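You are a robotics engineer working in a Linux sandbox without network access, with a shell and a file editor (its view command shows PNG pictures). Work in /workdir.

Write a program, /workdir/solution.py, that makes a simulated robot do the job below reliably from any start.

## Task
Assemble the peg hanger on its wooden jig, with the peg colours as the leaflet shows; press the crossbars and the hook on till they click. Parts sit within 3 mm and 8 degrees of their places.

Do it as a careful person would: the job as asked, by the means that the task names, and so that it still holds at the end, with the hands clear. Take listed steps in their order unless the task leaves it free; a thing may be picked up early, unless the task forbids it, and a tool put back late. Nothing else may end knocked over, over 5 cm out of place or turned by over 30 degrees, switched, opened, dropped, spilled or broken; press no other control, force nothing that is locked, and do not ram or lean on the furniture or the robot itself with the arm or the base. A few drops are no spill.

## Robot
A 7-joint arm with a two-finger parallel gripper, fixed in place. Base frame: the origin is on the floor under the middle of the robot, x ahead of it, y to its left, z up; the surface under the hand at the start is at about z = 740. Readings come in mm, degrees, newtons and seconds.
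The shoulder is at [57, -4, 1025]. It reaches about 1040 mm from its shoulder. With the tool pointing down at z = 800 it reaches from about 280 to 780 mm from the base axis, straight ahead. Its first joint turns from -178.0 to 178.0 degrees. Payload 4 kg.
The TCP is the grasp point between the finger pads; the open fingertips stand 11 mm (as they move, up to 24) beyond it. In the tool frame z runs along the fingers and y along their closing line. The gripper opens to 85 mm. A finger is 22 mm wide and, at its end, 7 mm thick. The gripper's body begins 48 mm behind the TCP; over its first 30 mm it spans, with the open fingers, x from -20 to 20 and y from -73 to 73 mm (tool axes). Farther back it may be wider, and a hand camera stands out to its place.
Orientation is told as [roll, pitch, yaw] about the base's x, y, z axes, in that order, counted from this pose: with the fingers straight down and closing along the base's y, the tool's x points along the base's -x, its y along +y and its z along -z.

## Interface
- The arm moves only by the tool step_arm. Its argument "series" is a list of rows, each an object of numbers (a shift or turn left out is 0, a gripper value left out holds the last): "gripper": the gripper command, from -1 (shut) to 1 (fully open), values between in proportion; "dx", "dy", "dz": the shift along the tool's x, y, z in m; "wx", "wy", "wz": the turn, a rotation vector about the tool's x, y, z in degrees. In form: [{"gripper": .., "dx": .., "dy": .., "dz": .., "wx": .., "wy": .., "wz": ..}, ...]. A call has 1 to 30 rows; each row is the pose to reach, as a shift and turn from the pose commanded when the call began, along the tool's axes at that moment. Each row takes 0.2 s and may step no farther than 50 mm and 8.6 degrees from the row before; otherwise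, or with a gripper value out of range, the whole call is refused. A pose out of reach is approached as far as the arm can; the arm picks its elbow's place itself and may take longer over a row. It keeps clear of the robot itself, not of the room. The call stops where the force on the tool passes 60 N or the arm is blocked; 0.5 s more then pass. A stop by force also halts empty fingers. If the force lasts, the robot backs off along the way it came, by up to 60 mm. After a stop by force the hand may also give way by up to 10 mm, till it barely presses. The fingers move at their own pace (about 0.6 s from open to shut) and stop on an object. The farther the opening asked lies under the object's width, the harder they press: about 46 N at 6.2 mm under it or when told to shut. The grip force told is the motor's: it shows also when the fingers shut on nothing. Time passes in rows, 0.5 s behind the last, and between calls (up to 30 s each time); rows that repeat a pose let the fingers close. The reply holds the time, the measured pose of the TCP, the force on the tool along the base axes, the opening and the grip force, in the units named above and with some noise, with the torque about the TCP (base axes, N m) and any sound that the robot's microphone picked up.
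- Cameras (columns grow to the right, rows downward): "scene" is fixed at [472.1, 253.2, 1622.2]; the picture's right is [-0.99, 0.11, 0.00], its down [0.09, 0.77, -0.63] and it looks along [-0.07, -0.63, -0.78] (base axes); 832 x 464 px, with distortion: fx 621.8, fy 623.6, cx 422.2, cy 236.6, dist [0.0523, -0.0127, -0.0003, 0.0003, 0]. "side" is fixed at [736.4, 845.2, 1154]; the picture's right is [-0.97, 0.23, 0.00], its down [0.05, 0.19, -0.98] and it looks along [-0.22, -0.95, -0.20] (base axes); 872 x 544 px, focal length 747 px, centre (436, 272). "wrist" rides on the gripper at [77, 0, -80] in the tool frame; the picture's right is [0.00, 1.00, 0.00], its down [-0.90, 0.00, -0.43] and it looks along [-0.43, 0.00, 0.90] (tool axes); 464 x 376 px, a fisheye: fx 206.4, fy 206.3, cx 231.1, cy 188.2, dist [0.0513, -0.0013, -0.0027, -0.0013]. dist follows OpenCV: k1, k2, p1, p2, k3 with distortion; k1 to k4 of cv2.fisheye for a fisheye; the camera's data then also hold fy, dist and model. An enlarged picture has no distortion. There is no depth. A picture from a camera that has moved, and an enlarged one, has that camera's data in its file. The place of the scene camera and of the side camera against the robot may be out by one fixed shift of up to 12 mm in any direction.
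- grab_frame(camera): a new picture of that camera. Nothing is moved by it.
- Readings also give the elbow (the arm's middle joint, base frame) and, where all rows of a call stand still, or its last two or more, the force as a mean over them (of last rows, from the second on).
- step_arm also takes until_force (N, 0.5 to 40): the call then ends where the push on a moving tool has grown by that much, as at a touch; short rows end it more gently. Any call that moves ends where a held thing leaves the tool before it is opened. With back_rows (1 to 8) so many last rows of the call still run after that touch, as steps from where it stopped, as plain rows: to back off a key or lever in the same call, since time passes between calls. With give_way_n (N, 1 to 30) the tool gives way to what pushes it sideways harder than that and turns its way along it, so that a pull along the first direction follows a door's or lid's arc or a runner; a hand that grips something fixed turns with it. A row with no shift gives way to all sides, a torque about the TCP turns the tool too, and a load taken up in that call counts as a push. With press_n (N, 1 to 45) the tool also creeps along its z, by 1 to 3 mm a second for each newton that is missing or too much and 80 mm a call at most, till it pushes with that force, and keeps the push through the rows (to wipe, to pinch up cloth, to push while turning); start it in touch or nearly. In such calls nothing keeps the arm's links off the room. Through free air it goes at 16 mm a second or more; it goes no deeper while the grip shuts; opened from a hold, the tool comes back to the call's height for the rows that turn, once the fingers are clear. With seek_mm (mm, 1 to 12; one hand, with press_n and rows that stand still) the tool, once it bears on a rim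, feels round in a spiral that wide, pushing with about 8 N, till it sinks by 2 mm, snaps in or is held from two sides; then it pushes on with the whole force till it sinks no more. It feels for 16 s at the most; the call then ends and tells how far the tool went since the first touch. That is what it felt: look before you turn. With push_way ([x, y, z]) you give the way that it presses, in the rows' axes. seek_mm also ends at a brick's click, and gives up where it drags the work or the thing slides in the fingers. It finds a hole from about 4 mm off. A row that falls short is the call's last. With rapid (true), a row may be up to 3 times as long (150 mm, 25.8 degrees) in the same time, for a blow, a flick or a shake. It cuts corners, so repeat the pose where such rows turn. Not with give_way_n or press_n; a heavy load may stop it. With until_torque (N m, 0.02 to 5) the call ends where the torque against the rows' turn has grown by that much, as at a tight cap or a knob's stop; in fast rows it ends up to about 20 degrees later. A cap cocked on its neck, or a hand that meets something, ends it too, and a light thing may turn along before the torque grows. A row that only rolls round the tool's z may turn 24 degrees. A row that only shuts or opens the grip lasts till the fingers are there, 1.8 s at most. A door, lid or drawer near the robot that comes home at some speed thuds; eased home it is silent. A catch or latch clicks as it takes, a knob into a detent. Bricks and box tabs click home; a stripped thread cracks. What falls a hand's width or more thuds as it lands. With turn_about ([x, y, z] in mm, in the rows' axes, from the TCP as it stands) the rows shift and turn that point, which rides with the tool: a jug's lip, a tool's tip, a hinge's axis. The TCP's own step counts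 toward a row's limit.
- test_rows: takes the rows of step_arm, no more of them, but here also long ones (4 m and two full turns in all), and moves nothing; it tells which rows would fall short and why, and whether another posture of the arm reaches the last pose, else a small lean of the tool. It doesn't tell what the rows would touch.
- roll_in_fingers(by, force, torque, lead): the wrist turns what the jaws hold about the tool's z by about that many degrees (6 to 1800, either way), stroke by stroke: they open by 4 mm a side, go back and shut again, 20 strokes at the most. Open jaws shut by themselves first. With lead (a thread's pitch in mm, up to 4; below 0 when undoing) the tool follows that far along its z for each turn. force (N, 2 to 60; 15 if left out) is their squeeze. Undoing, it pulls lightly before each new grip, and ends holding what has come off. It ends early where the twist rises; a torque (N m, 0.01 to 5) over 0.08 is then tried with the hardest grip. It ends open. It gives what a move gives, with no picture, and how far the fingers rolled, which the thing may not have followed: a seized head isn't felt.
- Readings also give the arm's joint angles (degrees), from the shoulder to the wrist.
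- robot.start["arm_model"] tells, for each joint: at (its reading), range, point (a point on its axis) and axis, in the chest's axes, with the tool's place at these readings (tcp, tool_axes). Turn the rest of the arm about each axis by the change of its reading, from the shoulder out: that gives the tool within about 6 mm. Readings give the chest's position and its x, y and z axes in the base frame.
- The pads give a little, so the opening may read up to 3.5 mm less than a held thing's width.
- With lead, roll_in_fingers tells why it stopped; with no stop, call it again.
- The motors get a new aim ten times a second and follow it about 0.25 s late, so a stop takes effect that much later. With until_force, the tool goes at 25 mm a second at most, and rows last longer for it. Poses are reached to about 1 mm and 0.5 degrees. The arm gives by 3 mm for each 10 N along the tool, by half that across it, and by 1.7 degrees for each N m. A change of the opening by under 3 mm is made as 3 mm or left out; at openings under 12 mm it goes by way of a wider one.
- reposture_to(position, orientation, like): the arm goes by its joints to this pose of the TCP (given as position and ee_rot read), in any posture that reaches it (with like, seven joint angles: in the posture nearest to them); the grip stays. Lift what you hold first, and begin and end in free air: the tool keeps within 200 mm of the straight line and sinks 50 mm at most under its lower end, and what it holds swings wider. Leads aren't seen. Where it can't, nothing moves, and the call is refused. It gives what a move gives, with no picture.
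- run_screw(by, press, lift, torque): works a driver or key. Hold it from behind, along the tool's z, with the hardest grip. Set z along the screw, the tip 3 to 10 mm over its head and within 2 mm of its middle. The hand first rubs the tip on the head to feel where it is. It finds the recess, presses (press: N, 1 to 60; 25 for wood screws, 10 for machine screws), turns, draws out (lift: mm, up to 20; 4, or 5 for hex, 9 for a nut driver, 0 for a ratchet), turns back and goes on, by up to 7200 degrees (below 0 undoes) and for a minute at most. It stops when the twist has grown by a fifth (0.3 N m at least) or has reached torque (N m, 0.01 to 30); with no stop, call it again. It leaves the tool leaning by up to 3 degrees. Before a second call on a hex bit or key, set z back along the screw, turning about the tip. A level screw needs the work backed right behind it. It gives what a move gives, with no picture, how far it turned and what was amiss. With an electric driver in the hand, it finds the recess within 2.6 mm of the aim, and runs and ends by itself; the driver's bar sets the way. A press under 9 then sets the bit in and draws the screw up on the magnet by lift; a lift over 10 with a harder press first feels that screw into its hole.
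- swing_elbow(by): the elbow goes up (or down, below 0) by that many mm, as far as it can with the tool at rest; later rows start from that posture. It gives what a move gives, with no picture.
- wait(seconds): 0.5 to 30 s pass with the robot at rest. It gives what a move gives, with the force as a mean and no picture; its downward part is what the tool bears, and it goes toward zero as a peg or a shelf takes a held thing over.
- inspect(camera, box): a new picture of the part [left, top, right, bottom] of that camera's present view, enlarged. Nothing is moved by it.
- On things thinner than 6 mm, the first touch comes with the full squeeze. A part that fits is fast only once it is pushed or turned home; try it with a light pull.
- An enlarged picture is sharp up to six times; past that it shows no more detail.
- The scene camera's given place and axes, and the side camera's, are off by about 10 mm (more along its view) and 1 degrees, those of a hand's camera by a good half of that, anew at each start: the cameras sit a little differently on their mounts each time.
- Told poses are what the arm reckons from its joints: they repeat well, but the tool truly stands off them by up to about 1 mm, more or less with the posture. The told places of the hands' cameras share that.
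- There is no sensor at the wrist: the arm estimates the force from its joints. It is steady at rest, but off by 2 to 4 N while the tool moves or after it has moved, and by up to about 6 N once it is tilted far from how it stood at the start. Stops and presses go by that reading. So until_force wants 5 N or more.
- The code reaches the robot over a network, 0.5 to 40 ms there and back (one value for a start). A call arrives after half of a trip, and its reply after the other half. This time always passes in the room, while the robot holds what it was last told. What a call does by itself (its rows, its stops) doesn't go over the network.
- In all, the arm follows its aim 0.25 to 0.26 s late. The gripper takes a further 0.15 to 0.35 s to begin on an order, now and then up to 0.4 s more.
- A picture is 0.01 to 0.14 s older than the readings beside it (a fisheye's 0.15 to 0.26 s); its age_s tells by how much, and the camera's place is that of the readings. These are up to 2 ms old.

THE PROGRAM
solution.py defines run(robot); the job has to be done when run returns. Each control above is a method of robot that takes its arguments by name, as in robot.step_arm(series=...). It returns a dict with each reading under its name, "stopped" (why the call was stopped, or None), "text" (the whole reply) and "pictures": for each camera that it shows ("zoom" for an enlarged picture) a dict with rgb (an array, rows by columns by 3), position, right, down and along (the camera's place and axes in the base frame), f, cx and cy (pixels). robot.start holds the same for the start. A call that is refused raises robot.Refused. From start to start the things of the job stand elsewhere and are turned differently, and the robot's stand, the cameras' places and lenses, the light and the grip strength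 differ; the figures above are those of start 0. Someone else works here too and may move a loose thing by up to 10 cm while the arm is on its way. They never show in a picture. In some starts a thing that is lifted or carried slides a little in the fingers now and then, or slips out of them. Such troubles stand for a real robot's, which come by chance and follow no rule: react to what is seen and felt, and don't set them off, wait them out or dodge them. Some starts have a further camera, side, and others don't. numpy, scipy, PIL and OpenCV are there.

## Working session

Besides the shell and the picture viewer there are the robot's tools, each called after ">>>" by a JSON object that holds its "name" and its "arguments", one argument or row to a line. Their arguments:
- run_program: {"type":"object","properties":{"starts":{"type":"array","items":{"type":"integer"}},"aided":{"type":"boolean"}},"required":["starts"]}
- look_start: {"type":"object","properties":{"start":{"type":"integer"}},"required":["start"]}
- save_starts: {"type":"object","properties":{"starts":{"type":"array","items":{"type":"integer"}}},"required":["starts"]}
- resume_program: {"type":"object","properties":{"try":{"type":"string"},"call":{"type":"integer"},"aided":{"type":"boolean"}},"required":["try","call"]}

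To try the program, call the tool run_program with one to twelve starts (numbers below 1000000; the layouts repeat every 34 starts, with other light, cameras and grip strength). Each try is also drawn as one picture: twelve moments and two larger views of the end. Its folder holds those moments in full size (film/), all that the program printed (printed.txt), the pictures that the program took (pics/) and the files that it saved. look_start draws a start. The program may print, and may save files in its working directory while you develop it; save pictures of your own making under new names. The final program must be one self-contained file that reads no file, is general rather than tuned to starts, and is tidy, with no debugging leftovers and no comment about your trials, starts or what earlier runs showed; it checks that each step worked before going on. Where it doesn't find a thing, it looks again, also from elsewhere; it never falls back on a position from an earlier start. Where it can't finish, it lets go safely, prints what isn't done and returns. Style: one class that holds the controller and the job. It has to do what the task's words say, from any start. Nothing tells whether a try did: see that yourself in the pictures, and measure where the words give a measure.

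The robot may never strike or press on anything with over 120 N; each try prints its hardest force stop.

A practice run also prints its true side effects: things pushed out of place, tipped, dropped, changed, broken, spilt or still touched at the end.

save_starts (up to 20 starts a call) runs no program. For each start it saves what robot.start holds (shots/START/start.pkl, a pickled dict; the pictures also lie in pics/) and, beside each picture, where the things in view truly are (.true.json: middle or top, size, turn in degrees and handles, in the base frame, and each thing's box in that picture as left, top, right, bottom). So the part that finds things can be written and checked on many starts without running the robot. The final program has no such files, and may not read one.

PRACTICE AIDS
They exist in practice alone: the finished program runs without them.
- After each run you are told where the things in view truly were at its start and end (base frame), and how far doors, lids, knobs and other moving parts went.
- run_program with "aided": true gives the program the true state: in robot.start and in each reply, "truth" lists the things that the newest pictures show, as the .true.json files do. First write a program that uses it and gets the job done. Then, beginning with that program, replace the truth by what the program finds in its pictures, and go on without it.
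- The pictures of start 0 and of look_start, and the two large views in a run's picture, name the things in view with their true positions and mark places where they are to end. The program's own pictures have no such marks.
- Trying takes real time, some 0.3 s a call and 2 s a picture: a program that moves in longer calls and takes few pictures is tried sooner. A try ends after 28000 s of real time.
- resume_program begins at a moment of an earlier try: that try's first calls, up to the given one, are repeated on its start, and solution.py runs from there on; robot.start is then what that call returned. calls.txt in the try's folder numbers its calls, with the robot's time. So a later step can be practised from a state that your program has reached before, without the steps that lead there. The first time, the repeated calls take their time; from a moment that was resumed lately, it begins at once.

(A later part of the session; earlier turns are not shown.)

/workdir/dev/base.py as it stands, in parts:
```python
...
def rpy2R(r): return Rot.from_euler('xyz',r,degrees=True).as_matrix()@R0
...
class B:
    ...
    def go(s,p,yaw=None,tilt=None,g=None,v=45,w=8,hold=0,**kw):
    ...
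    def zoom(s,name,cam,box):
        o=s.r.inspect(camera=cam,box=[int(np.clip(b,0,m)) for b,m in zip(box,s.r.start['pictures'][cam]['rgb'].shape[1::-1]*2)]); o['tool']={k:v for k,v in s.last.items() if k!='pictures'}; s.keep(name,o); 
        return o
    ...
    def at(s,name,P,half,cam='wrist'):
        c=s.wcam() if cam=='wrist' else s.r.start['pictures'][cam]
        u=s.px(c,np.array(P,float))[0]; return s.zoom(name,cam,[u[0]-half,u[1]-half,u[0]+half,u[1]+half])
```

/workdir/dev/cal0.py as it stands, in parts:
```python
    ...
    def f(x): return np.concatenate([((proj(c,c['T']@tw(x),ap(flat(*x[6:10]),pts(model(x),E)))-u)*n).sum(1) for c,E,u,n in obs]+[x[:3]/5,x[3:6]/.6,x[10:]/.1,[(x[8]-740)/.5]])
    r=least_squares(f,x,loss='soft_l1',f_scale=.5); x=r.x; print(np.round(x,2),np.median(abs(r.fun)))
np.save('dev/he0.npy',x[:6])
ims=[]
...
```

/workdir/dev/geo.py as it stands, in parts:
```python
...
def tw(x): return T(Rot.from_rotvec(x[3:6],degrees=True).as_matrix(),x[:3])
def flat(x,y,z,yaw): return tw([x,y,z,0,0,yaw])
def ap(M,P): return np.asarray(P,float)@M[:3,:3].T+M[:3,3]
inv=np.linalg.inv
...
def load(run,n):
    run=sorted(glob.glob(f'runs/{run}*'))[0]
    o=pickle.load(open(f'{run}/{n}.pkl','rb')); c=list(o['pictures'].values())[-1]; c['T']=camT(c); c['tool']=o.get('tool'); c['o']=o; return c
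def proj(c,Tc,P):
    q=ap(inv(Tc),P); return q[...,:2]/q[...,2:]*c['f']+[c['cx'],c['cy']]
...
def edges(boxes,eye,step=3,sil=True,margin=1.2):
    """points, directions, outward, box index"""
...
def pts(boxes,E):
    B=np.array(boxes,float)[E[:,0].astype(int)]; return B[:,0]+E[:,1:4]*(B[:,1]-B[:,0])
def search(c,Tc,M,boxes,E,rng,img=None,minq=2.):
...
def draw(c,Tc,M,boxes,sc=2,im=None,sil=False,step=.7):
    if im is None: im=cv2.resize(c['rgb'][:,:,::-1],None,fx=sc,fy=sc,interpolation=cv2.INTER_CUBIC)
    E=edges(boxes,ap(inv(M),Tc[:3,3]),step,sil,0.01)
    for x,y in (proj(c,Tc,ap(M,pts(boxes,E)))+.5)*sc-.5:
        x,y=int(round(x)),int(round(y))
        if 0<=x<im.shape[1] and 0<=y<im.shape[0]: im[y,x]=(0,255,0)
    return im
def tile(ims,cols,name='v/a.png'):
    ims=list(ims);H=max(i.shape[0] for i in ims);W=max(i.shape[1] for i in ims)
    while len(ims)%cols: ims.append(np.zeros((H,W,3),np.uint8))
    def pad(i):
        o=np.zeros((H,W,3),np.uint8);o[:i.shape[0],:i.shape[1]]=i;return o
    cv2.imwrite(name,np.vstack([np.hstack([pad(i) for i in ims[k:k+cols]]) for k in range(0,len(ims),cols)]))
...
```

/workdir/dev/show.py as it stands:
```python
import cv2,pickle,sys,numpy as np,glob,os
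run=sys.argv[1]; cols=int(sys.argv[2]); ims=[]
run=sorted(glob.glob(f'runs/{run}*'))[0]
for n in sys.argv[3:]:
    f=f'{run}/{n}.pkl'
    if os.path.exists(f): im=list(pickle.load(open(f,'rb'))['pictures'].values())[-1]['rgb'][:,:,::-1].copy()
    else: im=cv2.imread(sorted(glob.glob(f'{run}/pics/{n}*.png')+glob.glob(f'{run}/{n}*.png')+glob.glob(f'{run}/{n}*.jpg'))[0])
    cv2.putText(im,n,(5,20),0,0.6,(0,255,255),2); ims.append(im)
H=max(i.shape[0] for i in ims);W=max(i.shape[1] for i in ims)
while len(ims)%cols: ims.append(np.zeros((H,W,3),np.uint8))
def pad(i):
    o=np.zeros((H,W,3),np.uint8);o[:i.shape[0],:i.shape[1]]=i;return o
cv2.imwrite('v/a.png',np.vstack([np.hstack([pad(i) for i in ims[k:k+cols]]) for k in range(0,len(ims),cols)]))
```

View /workdir/v/a.png

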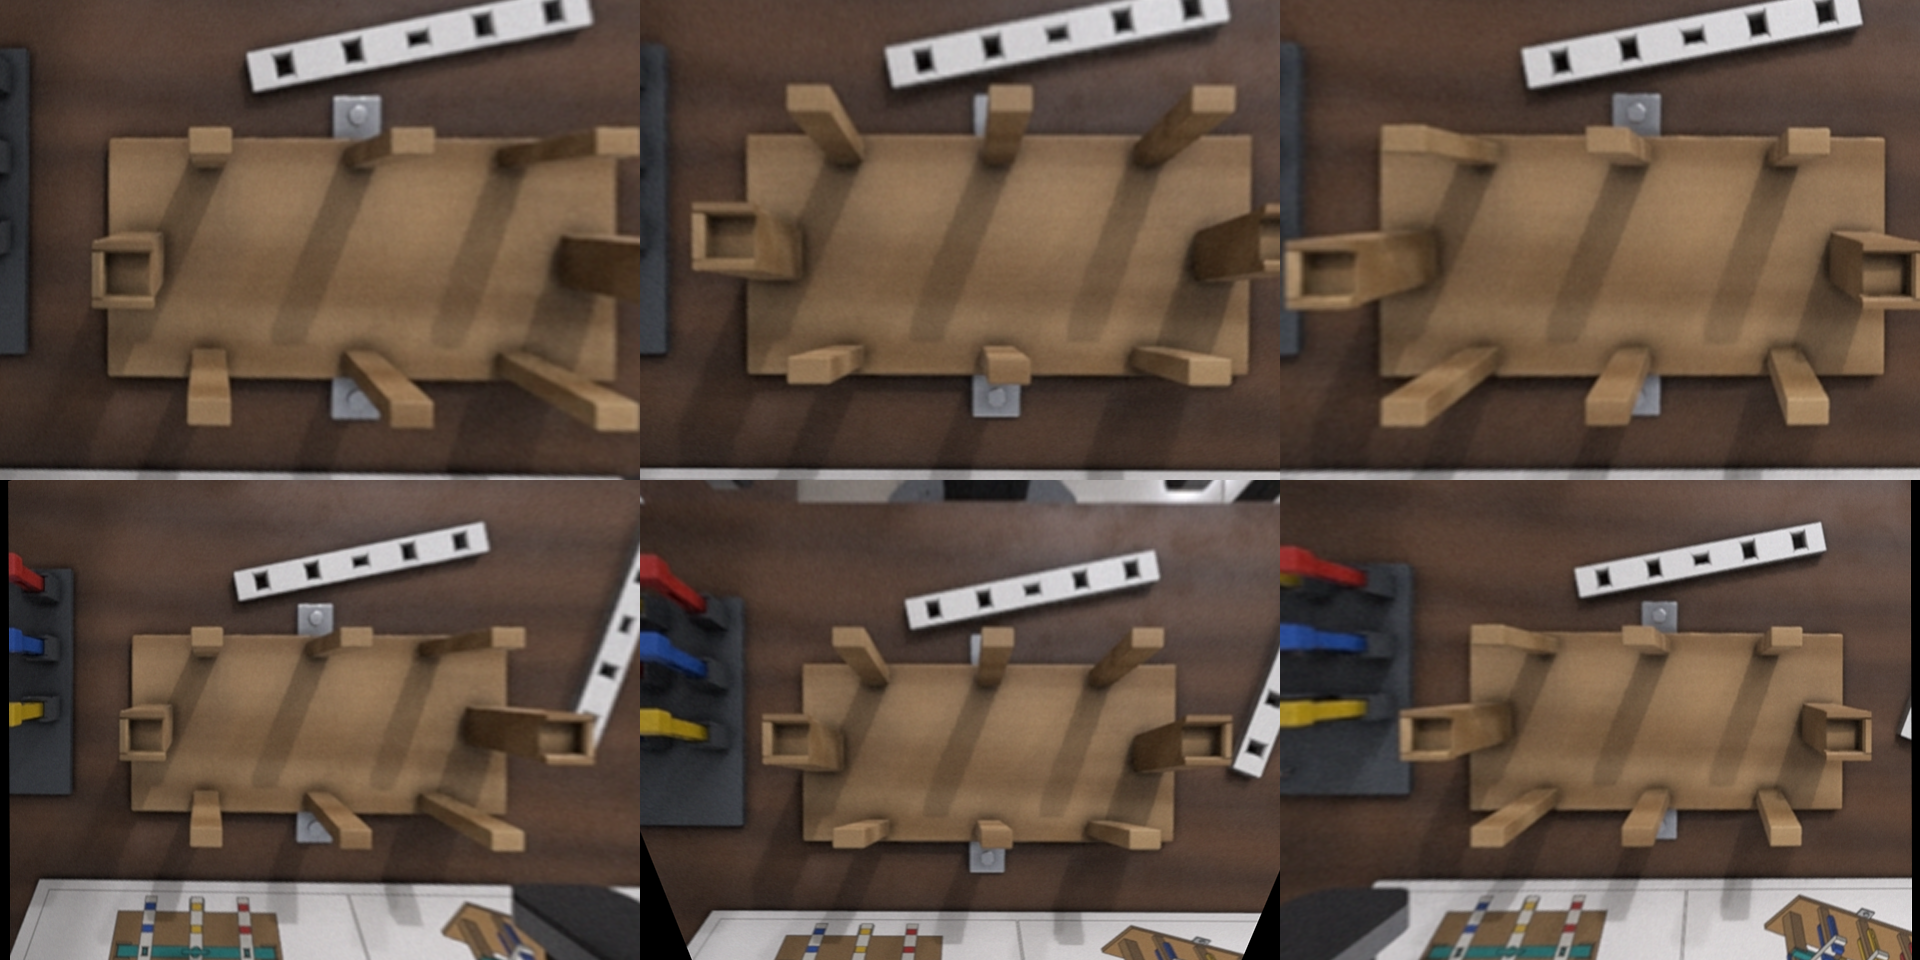

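```bash
cd /workdir; cat > dev/cal1.py <<'E'
import sys; sys.path.insert(0,'dev')
from geo import *
np.set_printoptions(suppress=True,linewidth=200)
P=dict(h0=-.47,h1=-2.36,h2=5.69,h3=-1.04,h4=.04,h5=0,jx=400,jy=-427,jz=740,jyaw=45,cx=493.2,cy=-237.7,cyaw=-65.6,cw=9,cl=85,ch=8,
 L=125,W=59,H=9,px=70,py=50,pa=7,pb=5,ph=85,c0=100,c1=120,cb=12,chh=76,wb=13,w0=100,w1=121,wh=84,ox=0,oy=0,opx=0)
P['jx'],P['jy']=ap(flat(377,-437,740,45),[19.5,-8.5,0])[:2]
K=list(P); x0=np.array([P[k] for k in K],float)
def jig(p):
    B=[[[-p['L'],-p['W'],0],[p['L'],p['W'],p['H']]]]
    for i in(-1,0,1):
        for j in(-1,1): B.append([[p['opx']+i*p['px']-p['pa'],p['oy']+j*p['py']-p['pb'],p['H']],[p['opx']+i*p['px']+p['pa'],p['oy']+j*p['py']+p['pb'],p['ph']]])
    for i in(-1,1):
        a,b=sorted([i*p['c0'],i*p['c1']]);B.append([[a+p['ox'],p['oy']-p['cb'],p['H']],[b+p['ox'],p['oy']+p['cb'],p['chh']]])
        a,b=sorted([i*p['w0'],i*p['w1']]);B.append([[a+p['ox'],p['oy']-p['wb'],p['chh']],[b+p['ox'],p['oy']+p['wb'],p['wh']]])
    return B
def bar(p): return [[[-p['cl'],-p['cw'],0],[p['cl'],p['cw'],p['ch']]]]
def get(kind,x):
    p=dict(zip(K,x))
    return (jig(p),flat(p['jx'],p['jy'],p['jz'],p['jyaw'])) if kind=='j' else (bar(p),flat(p['cx'],p['cy'],p['jz'],p['cyaw']))
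cs=[('c',load('005',n)) for n in ['c0','c1','c2']]+[('j',load('005',f'{a}{i}')) for i in range(6) for a in ['j','jc','jd']]
x=x0.copy(); sig=np.full(len(x),5.); sig[K.index('jz')]=.3; sig[3:6]=.6
for rng in [3,2.5,2,1.5,1.2,1,1,.8,.8]:
    obs=[]
    for kind,c in cs:
        B,M=get(kind,x); Tc=c['T']@tw(x); E=edges(B,ap(inv(M),Tc[:3,3]),2)
        r=c['rgb'].astype(np.float32)
        ok,u,n=search(c,Tc,M,B,E,max(2,np.ceil(rng*c['f']/220)),r[...,2] if kind=='c' else None,2.5); obs.append((kind,c,E[ok],u[ok],n[ok]))
    def f(x,split=False):
        G={k:get(k,x) for k in 'cj'}
        R=[((proj(c,c['T']@tw(x),ap(G[k][1],pts(G[k][0],E)))-u)*n).sum(1)*min(1,500/c['f']) for k,c,E,u,n in obs]
        return R if split else np.concatenate(R+[(x-x0)/sig])
    r=least_squares(f,x,loss='cauchy',f_scale=.5,max_nfev=12); x=r.x
print({k:round(float(v),2) for k,v in zip(K,x)},np.median(abs(r.fun)), [round(float(np.median(abs(q))),2) for q in f(x,True)])
np.save('dev/he0.npy',x[:6])
tile([draw(c,c['T']@tw(x),*get(k,x)[::-1],sc=1.4) for k,c in [cs[i] for i in (3,4,5,9,10,14)]],3)
E
time python3 dev/cal1.py
```

```text
{'h0': -1.03, 'h1': 25.57, 'h2': -33.86, 'h3': 0.16, 'h4': 0.31, 'h5': -0.17, 'jx': 393.81, 'jy': -429.5, 'jz': 809.49, 'jyaw': 45.04, 'cx': 493.04, 'cy': -237.47, 'cyaw': -65.41, 'cw': 8.78, 'cl': 77.2, 'ch': 0.17, 'L': 117.91, 'W': 56.25, 'H': 2.19, 'px': 70.09, 'py': 47.31, 'pa': 7.27, 'pb': 4.45, 'ph': 69.74, 'c0': 92.23, 'c1': 111.53, 'cb': 11.62, 'chh': 67.55, 'wb': 11.88, 'w0': 100.04, 'w1': 119.05, 'wh': 65.37, 'ox': -0.06, 'oy': -0.12, 'opx': 0.01} 0.21445333099483527 [0.06, 0.05, 0.05, 0.2, 0.34, 0.35, 0.23, 0.28, 0.22, 0.19, 0.19, 0.24, 0.14, 0.51, 0.54, 0.23, 0.45, 0.17, 0.28, 0.17, 0.16]
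real	0m11.965s
user	0m17.232s
sys	0m0.146s
```

View /workdir/v/a.png

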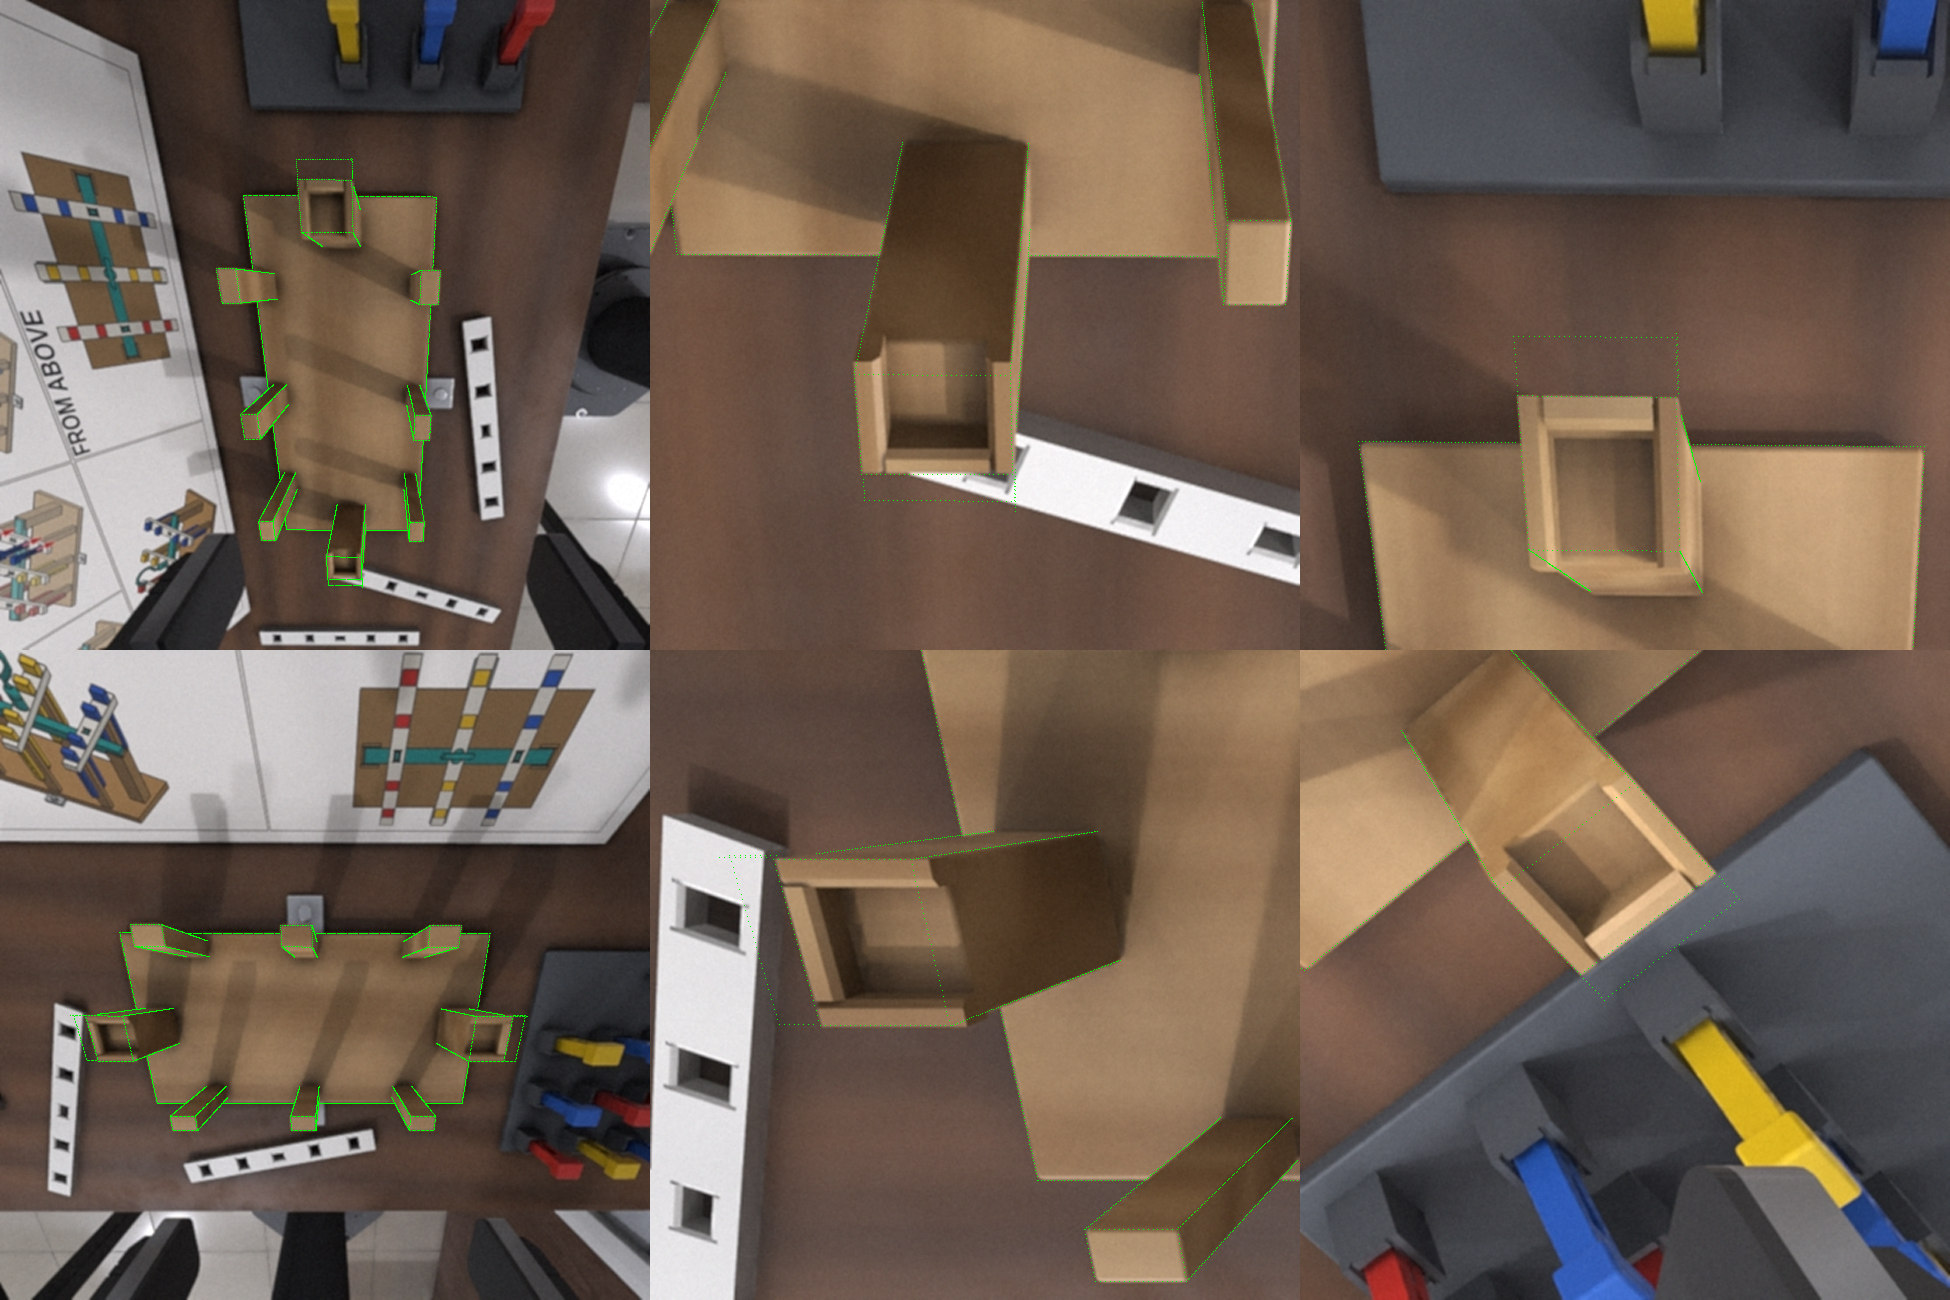

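```bash
cd /workdir; cat dev/base.py > solution.py; cat >> solution.py <<'E'
def run(robot):
    b=B(robot)
    J=np.array([394,-429.5,780.]); U=np.array([1,1,0])/2**.5; V=np.array([1,-1,0])/2**.5
    def d(y): return np.array([np.cos(np.radians(y)),np.sin(np.radians(y)),0])
    Z=np.array([0,0,1.])
    def rel(o):
        c=o['pictures']['zoom']; t=b.last; print('  rel',np.round(rpy2R(t['ee_rot']).T@(c['position']-t['position']),2),c['position'],t['position'],t['ee_rot'])
    b.go([350,-380,1000],45)
    k=0
    for y,t,h,off in [(45,0,130,0),(45,25,130,70),(45,-25,140,-50),(45,0,260,-60),(135,25,150,20),(135,0,140,20),(225,0,130,0),(225,25,130,70),(225,-25,140,-50),(225,0,260,-60),(0,0,170,-30),(0,-20,170,-80)]:
        b.go(J+Z*h+d(y)*off-V*10,y,t)
        if k<3: rel(b.at(f'x{k}',J,125))
        b.last=robot.wait(seconds=1)
        rel(b.at(f'j{k}',J,125))
        if k<3:
            b.last=robot.wait(seconds=2); rel(b.at(f'x{k}',J,125))
        k+=1
    b.go([420,-420,1000],0,-20)
    for g in [85,60,40,25,14,0]:
        b.go(b.p,g=g,hold=6); b.zoom(f'f{g}','wrist',[131,200,331,376]); b.zoom(f'ff{g}','wrist',[191,200,271,280])
    b.go([420,-300,900],45,0)
    b.go([420,-300,780],45,0)
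    o=b.go([420,-300,750],v=2,until_force=6); print(o['text'])
    print(robot.wait(seconds=1)['text'])
    b.go(b.p-Z*2,hold=3); b.go(b.p-Z*2,hold=3); b.go(b.p-Z*2,hold=3)
    b.go([420,-300,900],45,0,g=85)
    P=np.array([202,-498,800.])
    b.go(P+Z*150,45)
    for i,(y,t) in enumerate([(45,0),(45,25),(135,0),(225,0),(225,25)]):
        b.go(P+Z*(80 if t else 60)+d(y)*t*2,y,t); b.last=robot.wait(seconds=1)
        b.at(f'p{i}',P,100); b.at(f'pp{i}',P,38)
    b.go(P+Z*150,225,0)
    H=np.array([262,-722,745.])
    b.go([225,-670,900],225,0)
    for i,y in enumerate([225,135,45]):
        b.go([225,-690,880],y,0); b.last=robot.wait(seconds=1); b.at(f'h{i}',H,45)
E
```

```text
(no output)
```

>>> {"name": "run_program", "arguments": {
  "starts": [0]
}}

```text
start 0: the program ran to its end; ended at 118 s after 105 calls; force stops 0; side effects: none; picture: runs/006_start0/film.png
truly, at the start (base frame, mm): hanger spine middle [721.0, -228.0, 754.0], turned 172.0 degrees; red peg middle [202.0, -555.0, 779.0], turned -135.0 degrees; red peg middle [202.0, -498.0, 779.0], turned -135.0 degrees; red peg middle [173.0, -640.0, 779.0], turned -135.0 degrees; red peg middle [173.0, -583.0, 779.0], turned -135.0 degrees; yellow peg middle [117.0, -583.0, 779.0], turned -135.0 degrees; yellow peg middle [258.0, -555.0, 779.0], turned -135.0 degrees; yellow peg middle [173.0, -527.0, 779.0], turned -135.0 degrees; yellow peg middle [202.0, -612.0, 779.0], turned -135.0 degrees; blue peg middle [230.0, -583.0, 779.0], turned -135.0 degrees; blue peg middle [145.0, -555.0, 779.0], turned -135.0 degrees; blue peg middle [230.0, -527.0, 779.0], turned -135.0 degrees; blue peg middle [145.0, -612.0, 779.0], turned -135.0 degrees; white crossbar middle [339.0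, -333.0, 744.0], turned -34.0 degrees; white crossbar middle [493.0, -238.0, 744.0], turned -155.0 degrees; white crossbar middle [598.0, -254.0, 744.0], turned -135.0 degrees
truly, at the end (base frame, mm): hanger spine middle [721.0, -228.0, 754.0], turned 172.0 degrees; red peg middle [202.0, -555.0, 779.0], turned -135.0 degrees; red peg middle [202.0, -498.0, 779.0], turned -135.0 degrees; red peg middle [173.0, -640.0, 779.0], turned -135.0 degrees; red peg middle [173.0, -583.0, 779.0], turned -135.0 degrees; yellow peg middle [117.0, -583.0, 779.0], turned -135.0 degrees; yellow peg middle [258.0, -555.0, 779.0], turned -135.0 degrees; yellow peg middle [173.0, -527.0, 779.0], turned -135.0 degrees; yellow peg middle [202.0, -612.0, 779.0], turned -135.0 degrees; blue peg middle [230.0, -583.0, 779.0], turned -135.0 degrees; blue peg middle [145.0, -555.0, 779.0], turned -135.0 degrees; blue peg middle [230.0, -527.0, 779.0], turned -135.0 degrees; blue peg middle [145.0, -612.0, 779.0], turned -135.0 degrees; white crossbar middle [339.0, -333.0, 744.0], turned -34.0 degrees; white crossbar middle [493.0, -238.0, 744.0], turned -155.0 degrees; white crossbar middle [598.0, -254.0, 744.0], turned -135.0 degrees
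0.5]
mean force: [2.88, 0.21, 0.58]
wrist_torque: [0.12, 0.55, 0.05]
opening: 0.0
finger_force: 33.9
joint angles: [-37.1, 43.3, 4.6, 101.8, -5.9, 35.2, -89.7]
elbow: [287.1, -179.0, 1331.0]
chest position: [0.3, -0.0, 1024.6]
chest axes: [[1.0, 0.0, 0.0], [0.0, 1.0, 0.0], [0.0, 0.0, 1.0]]
go [ 419.4 -300.   761.8] 45 0 -> [419.6, -300.1, 763.7] [-0.2, 0.1, 45.0] [1.8, 1.1, 3.8] 0.0 None [-36.7, 43.2, 4.9, 102.2, -5.7, 34.7, -90.0]
go [ 419.4 -300.   759.8] 45 0 -> [419.6, -300.1, 763.7] [-0.2, 0.1, 45.0] [0.9, 1.7, 7.8] 0.0 None [-36.7, 43.2, 4.9, 102.2, -5.8, 34.7, -90.0]
go [ 419.4 -300.   757.8] 45 0 -> [419.6, -300.1, 763.7] [-0.2, 0.1, 45.0] [-0.1, 2.4, 11.9] 0.0 None [-36.7, 43.2, 4.9, 102.2, -5.8, 34.7, -90.0]
go [ 420. -300.  900.] 45 0 -> [420.7, -299.3, 900.0] [-0.3, 0.2, 44.9] [-0.1, -0.6, -0.9] 84.8 None [-34.3, 29.8, 8.1, 95.3, -4.7, 55.0, -91.1]
go [ 202. -498.  950.] 45 0 -> [204.8, -496.6, 950.6] [-0.2, 0.1, 44.9] [-0.4, -1.4, -0.1] 84.8 None [-67.4, 32.4, 10.8, 80.4, -6.3, 67.6, -56.2]
go [ 202. -498.  860.] 45 0 -> [202.4, -497.6, 860.8] [-0.2, 0.1, 44.9] [-0.3, 0.3, -1.6] 84.8 None [-68.7, 38.4, 9.0, 87.7, -6.9, 54.1, -55.3]
go [ 237.4 -462.6  880. ] 45 25 -> [237.8, -462.7, 881.0] [-0.2, 25.3, 45.1] [0.7, -0.1, -3.1] 84.8 None [-35.4, 34.8, 27.7, 101.3, 14.0, 41.9, -87.0]
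go [ 202. -498.  860.] 135 0 -> [203.4, -498.0, 861.4] [0.3, 0.0, 135.0] [2.0, 2.4, 0.4] 84.8 None [-84.4, 40.1, -17.6, 86.6, 14.1, 55.4, 17.6]
go [ 202. -498.  860.] 225 0 -> [202.6, -497.7, 860.6] [0.1, -0.4, -134.7] [1.2, -0.9, -0.9] 84.8 None [-96.7, 45.3, -40.3, 86.4, 32.4, 60.0, 93.8]
go [ 166.6 -533.4  880. ] 225 25 -> [167.6, -532.8, 881.5] [0.3, 25.0, -134.9] [-0.5, -0.6, 0.0] 84.8 None [-107.2, 60.9, -48.7, 58.7, 19.1, 85.6, 114.7]
go [ 202. -498.  950.] 225 0 -> [202.5, -497.2, 950.8] [-0.1, -0.2, -135.3] [0.0, -0.8, -0.1] 84.8 None [-98.2, 39.8, -44.3, 78.6, 28.1, 72.8, 97.1]
go [ 225. -670.  900.] 225 0 -> [226.0, -669.5, 901.5] [-0.1, 0.2, -135.1] [-0.2, 0.4, -0.2] 84.8 None [-83.0, 66.7, -37.8, 25.9, 34.1, 92.4, 112.4]
go [ 225. -690.  880.] 225 0 -> [225.5, -689.7, 881.7] [0.1, 0.0, -135.1] [-0.5, -0.2, -1.4] 84.8 None [-80.3, 72.2, -36.6, 15.0, 34.7, 95.5, 116.3]
go [ 225. -690.  880.] 135 0 -> [226.4, -689.4, 881.2] [0.3, 0.4, 135.1] [-0.9, 0.0, -0.9] 84.8 None [-80.0, 70.7, -28.3, 17.3, 26.7, 93.5, 27.0]
go [ 225. -690.  880.] 45 0 -> [226.2, -689.9, 881.5] [-0.2, 0.2, 44.8] [-0.8, -0.3, -1.0] 84.8 None [-79.4, 70.8, -24.5, 16.3, 23.2, 93.9, -62.5]
```

```bash
cd /workdir; grep -E "rel" runs/006_start0/printed.txt | cut -c1-110; grep -A9 "420. -300.  750" runs/006_start0/printed.txt | cut -c1-260; sed -i "s/^cs=\[('c'.*/cs=[('c',load('005',n)) for n in ['c0','c1','c2']]+[('j',load('005',f'{a}{i}')) for i in range(6) for a in ['j','jc','jd']]+[('j',load('006',f'j{i}')) for i in range(12)]/; s/c0=100,c1=120,cb=12,chh=76,wb=13,w0=100,w1=121,wh=84/c0=99,c1=119.5,cb=12.4,chh=82/; /w0'/d; s/py=50,pa=7,pb=5,ph=85/py=50.5,pa=7.7,pb=4.8,ph=84/; s/px=70/px=75/; s/L=125,W=59/L=126,W=60/; s/jx=400/jx=393.8/" dev/cal1.py
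python3 - <<'E'
s=open('/workdir/dev/cal1.py').read()
s=s.replace("P['jx'],P['jy']=ap(flat(377,-437,740,45),[19.5,-8.5,0])[:2]","P['jx'],P['jy']=393.8,-429.5")
s=s.replace("(x-x0)/sig])","(x-x0)/sig]+[np.full(300,(x[8]-740)*.2)])").replace("loss='cauchy'","loss='soft_l1'").replace("(3,4,5,9,10,14)","(22,23,24,25,30,32)")
open('/workdir/dev/cal1.py','w').write(s)
E
python3 dev/cal1.py;  python3 dev/show.py 006 4 f85 f40 f14 f0 ff25 ff14 h0 h2
```

```text
  rel [ 76.44  -0.08 -79.74] [ 332.7 -477.2  989.4] [386.5, -422.7, 909.8] [0.3, -0.1, 45.0]
  rel [ 76.65  -0.   -79.7 ] [ 332.6 -476.9  989.9] [386.6, -422.5, 910.2] [0.2, 0.0, 45.0]
  rel [ 76.65  -0.   -79.7 ] [ 332.6 -476.9  989.9] [386.6, -422.5, 910.2] [0.2, 0.0, 45.0]
  rel [ 76.23   0.13 -79.98] [ 411.4 -398.4 1014.6] [436.2, -373.3, 909.9] [0.2, 25.0, 45.1]
  rel [ 76.36   0.19 -79.92] [ 411.5 -398.2 1014.8] [436.4, -373.0, 910.1] [0.2, 25.0, 45.2]
  rel [ 76.36   0.19 -79.92] [ 411.5 -398.2 1014.8] [436.4, -373.0, 910.1] [0.2, 25.0, 45.2]
  rel [ 76.73   0.49 -79.23] [ 278.2 -530.7  959.7] [351.6, -458.3, 920.5] [0.1, -25.1, 44.8]
  rel [ 76.83   0.49 -79.19] [ 278.4 -530.5  959.8] [351.8, -458.1, 920.5] [0.1, -25.0, 44.8]
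  rel [ 76.79   0.49 -79.28] [ 278.4 -530.5  959.8] [351.8, -458.1, 920.4] [0.1, -25.0, 44.8]
  rel [ 76.3    0.23 -79.8 ] [ 290.3 -518.2 1120.3] [344.7, -464.7, 1040.5] [-0.1, 0.0, 44.8]
  rel [ 76.78  -0.57 -79.53] [ 398.6 -433.7 1034.6] [372.4, -408.5, 930.2] [0.1, 24.8, 135.0]
  rel [ 77.    -0.64 -79.3 ] [ 427.6 -461.8  999.4] [372.6, -407.9, 920.1] [0.2, 0.0, 134.9]
  rel [ 77.57  -0.08 -79.3 ] [ 441.2 -367.6  989.5] [386.6, -422.7, 910.2] [0.0, 0.0, -134.8]
  rel [ 76.99  -0.14 -79.33] [ 363.7 -445.7 1014.8] [338.4, -471.4, 910.3] [0.1, 25.1, -135.0]
  rel [ 77.43  -0.29 -79.76] [ 495.8 -314.1  959.2] [422.1, -387.5, 920.0] [-0.1, -25.2, -135.2]
  rel [ 77.37  -0.16 -79.57] [ 484.3 -325.  1118.8] [430.0, -380.5, 1039.5] [0.3, -0.2, -134.8]
  rel [ 76.6    0.51 -79.6 ] [ 280.3 -422.4 1029.1] [356.9, -422.5, 949.5] [0.2, 0.0, 0.1]
  rel [ 76.59   0.2  -79.23] [ 208.1 -422.2  999.1] [307.0, -422.4, 950.5] [0.0, -19.8, 0.0]
go [ 420. -300.  750.] 45 0 -> [419.4, -300.0, 763.8] [0.1, -0.2, 45.0] [2.7, 0.4, 1.0] 0.0 stopped in row 10: the force on the tool changed by as much as was asked; the commanded pose now lies on the row's line, as far along as the tool got [-37.1, 43.3, 4.6,
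clock: 76.7
position: [419.4, -300.0, 763.8]
ee_rot: [0.1, -0.2, 45.0]
wrist_force: [2.7, 0.4, 1.0]
wrist_torque: [0.09, 0.56, 0.04]
opening: 0.0
finger_force: 33.9
joint angles: [-37.1, 43.3, 4.6, 101.9, -5.9, 35.2, -89.7]
elbow: [287.1, -179.0, 1331.0]
{'h0': -1.16, 'h1': 2.32, 'h2': 5.97, 'h3': 0.11, 'h4': 0.3, 'h5': -0.13, 'jx': 395.85, 'jy': -430.0, 'jz': 742.34, 'jyaw': 44.99, 'cx': 493.21, 'cy': -237.71, 'cyaw': -65.46, 'cw': 8.81, 'cl': 83.32, 'ch': 9.88, 'L': 125.75, 'W': 59.97, 'H': 6.22, 'px': 74.82, 'py': 50.51, 'pa': 7.8, 'pb': 4.76, 'ph': 77.97, 'c0': 98.46, 'c1': 119.06, 'cb': 12.41, 'chh': 75.6, 'ox': -0.0, 'oy': -0.15, 'opx': 0.04} 0.25773423045761346 [0.92, 1.39, 0.75, 0.19, 0.33, 0.36, 0.2, 0.27, 0.25, 0.23, 0.27, 0.22, 0.22, 0.65, 0.76, 0.37, 0.28, 0.28, 0.26, 0.15, 0.13, 0.2, 0.16, 0.3, 0.29, 0.18, 0.2, 0.25, 0.25, 0.25, 0.29, 0.34, 0.28]
```

View /workdir/v/a.png

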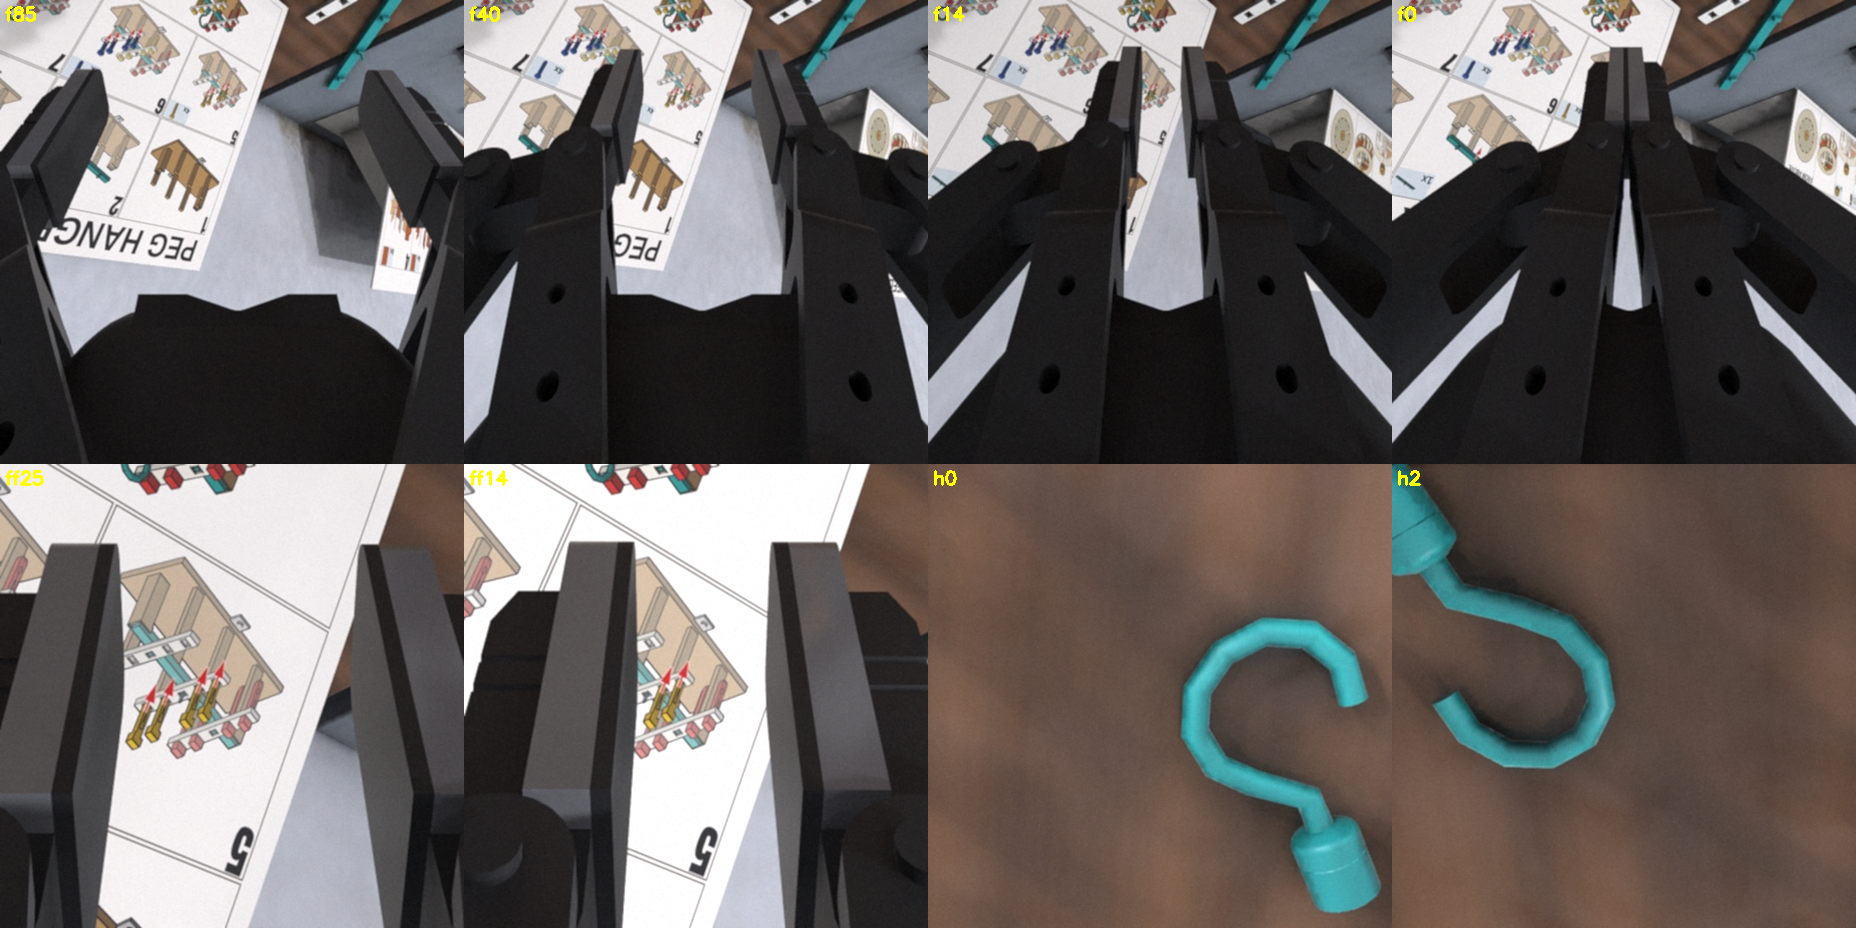

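```bash
cd /workdir; cat > dev/cal2.py <<'E'
import sys; sys.path.insert(0,'dev')
from geo import *
np.set_printoptions(suppress=True,linewidth=200)
P=dict(h0=-1.16,h1=2.32,h2=5.97,h3=.11,h4=.3,h5=-.13,jx=395.85,jy=-430,jyaw=45,cx=493.2,cy=-237.7,cyaw=-65.5,cw=9.3,cl=85,ch=8,cz=0,
 L=125.75,W=60,H=8.5,px=74.8,py=50.5,pa=7.8,pb=4.8,ph=80.3,c0=98.5,c1=119,cb=12.4,chh=78,
 sx=721,sy=-228,syaw=172,sl=115,sw=8,sh=10,sz=0,rx=187.5,ry=-569,ryaw=45,ha=8,hb=6,hz0=62,hz1=72,ba=5.5,bb=4)
K=list(P); x0=np.array([P[k] for k in K],float)
def jig(p):
    B=[[[-p['L'],-p['W'],0],[p['L'],p['W'],p['H']]]]
    for i in(-1,0,1):
        for j in(-1,1): B.append([[i*p['px']-p['pa'],j*p['py']-p['pb'],p['H']],[i*p['px']+p['pa'],j*p['py']+p['pb'],p['ph']]])
    for i in(-1,1):
        a,b=sorted([i*p['c0'],i*p['c1']]);B.append([[a,-p['cb'],p['H']],[b,p['cb'],p['chh']]])
    return B
def get(kind,x):
    p=dict(zip(K,x))
    if kind=='j': return jig(p),flat(p['jx'],p['jy'],740,p['jyaw'])
    if kind=='c': return [[[-p['cl'],-p['cw'],p['cz']],[p['cl'],p['cw'],p['ch']]]],flat(p['cx'],p['cy'],740,p['cyaw'])
    if kind=='s': return [[[-p['sl'],-p['sw'],p['sz']],[p['sl'],p['sw'],p['sh']]]],flat(p['sx'],p['sy'],740,p['syaw'])
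    B=[]
    for i in(-60,-20,20,60):
        for j in(-40,0,40):
            B+=[[[i-p['ha'],j-p['hb'],p['hz0']],[i+p['ha'],j+p['hb'],p['hz1']]],[[i-p['ba'],j-p['bb'],38],[i+p['ba'],j+p['bb'],p['hz0']]]]
    return B,flat(p['rx'],p['ry'],740,p['ryaw'])
cs=[('c',load('005',a+n)) for n in '012' for a in('c','cc')]+[('j',load('005',f'{a}{i}')) for i in range(6) for a in ['j']]+[('j',load('006',f'j{i}')) for i in range(12)]
cs+=[('s',load('004',f's{i}')) for i in range(8)]+[('p',load('005',f'{a}{i}')) for i in range(4) for a in ['p','pp']]+[('p',load('006',f'{a}{i}')) for i in range(5) for a in ['p','pp']]
x=x0.copy(); sig=np.full(len(x),5.); sig[3:6]=.6
for rng in [3,2.5,2,1.5,1.2,1,1,.8,.8]:
    obs=[]
    for kind,c in cs:
        B,M=get(kind,x); Tc=c['T']@tw(x); E=edges(B,ap(inv(M),Tc[:3,3]),2)
        r=c['rgb'].astype(np.float32)
        ok,u,n=search(c,Tc,M,B,E,max(2,np.ceil(rng*c['f']/200)),None,2.5); obs.append((kind,c,E[ok],u[ok],n[ok]))
    def f(x,split=False):
        G={k:get(k,x) for k in 'cjsp'}
        R=[((proj(c,c['T']@tw(x),ap(G[k][1],pts(G[k][0],E)))-u)*n).sum(1)*min(1,400/c['f']) for k,c,E,u,n in obs]
        return R if split else np.concatenate(R+[(x-x0)/sig])
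    r=least_squares(f,x,loss='soft_l1',f_scale=.3,max_nfev=8); x=r.x
print({k:round(float(v),2) for k,v in zip(K,x)},np.median(abs(r.fun)), [round(float(np.median(abs(q))),2) for q in f(x,True)])
np.save('dev/he0.npy',x[:6])
tile([draw(c,c['T']@tw(x),*get(k,x)[::-1],sc=1.3) for k,c in [cs[i] for i in (1,13,30,37,39,44)]],3)
E
time python3 dev/cal2.py
```

```text
{'h0': -1.33, 'h1': 2.17, 'h2': 5.69, 'h3': 0.06, 'h4': 0.33, 'h5': -0.06, 'jx': 395.96, 'jy': -430.06, 'jyaw': 44.93, 'cx': 493.16, 'cy': -237.59, 'cyaw': -65.51, 'cw': 9.6, 'cl': 84.73, 'ch': 9.4, 'cz': 9.35, 'L': 125.76, 'W': 59.95, 'H': 8.81, 'px': 74.92, 'py': 50.56, 'pa': 7.8, 'pb': 4.77, 'ph': 80.34, 'c0': 98.63, 'c1': 119.14, 'cb': 12.43, 'chh': 78.07, 'sx': 723.22, 'sy': -228.1, 'syaw': 171.5, 'sl': 117.7, 'sw': 8.15, 'sh': 9.35, 'sz': 0.73, 'rx': 187.67, 'ry': -567.92, 'ryaw': 44.92, 'ha': 7.87, 'hb': 5.94, 'hz0': 63.14, 'hz1': 72.09, 'ba': 4.97, 'bb': 4.08} 0.281464737859551 [0.07, 0.09, 0.09, 0.24, 0.13, 0.07, 0.2, 0.19, 0.2, 0.28, 0.34, 0.22, 0.24, 0.17, 0.31, 0.36, 0.17, 0.25, 0.25, 0.28, 0.24, 0.25, 0.34, 0.35, 0.09, 0.73, 0.99, 1.22, 1.64, 0.59, 0.36, 0.74, 0.42, 0.17, 0.5, 0.65, 0.58, 0.57, 0.51, 0.33, 0.55, 0.42, 0.26, 0.33, 0.45, 0.65, 0.43, 0.23, 0.65, 0.38]
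real	0m23.849s
user	0m28.641s
sys	0m0.306s
```

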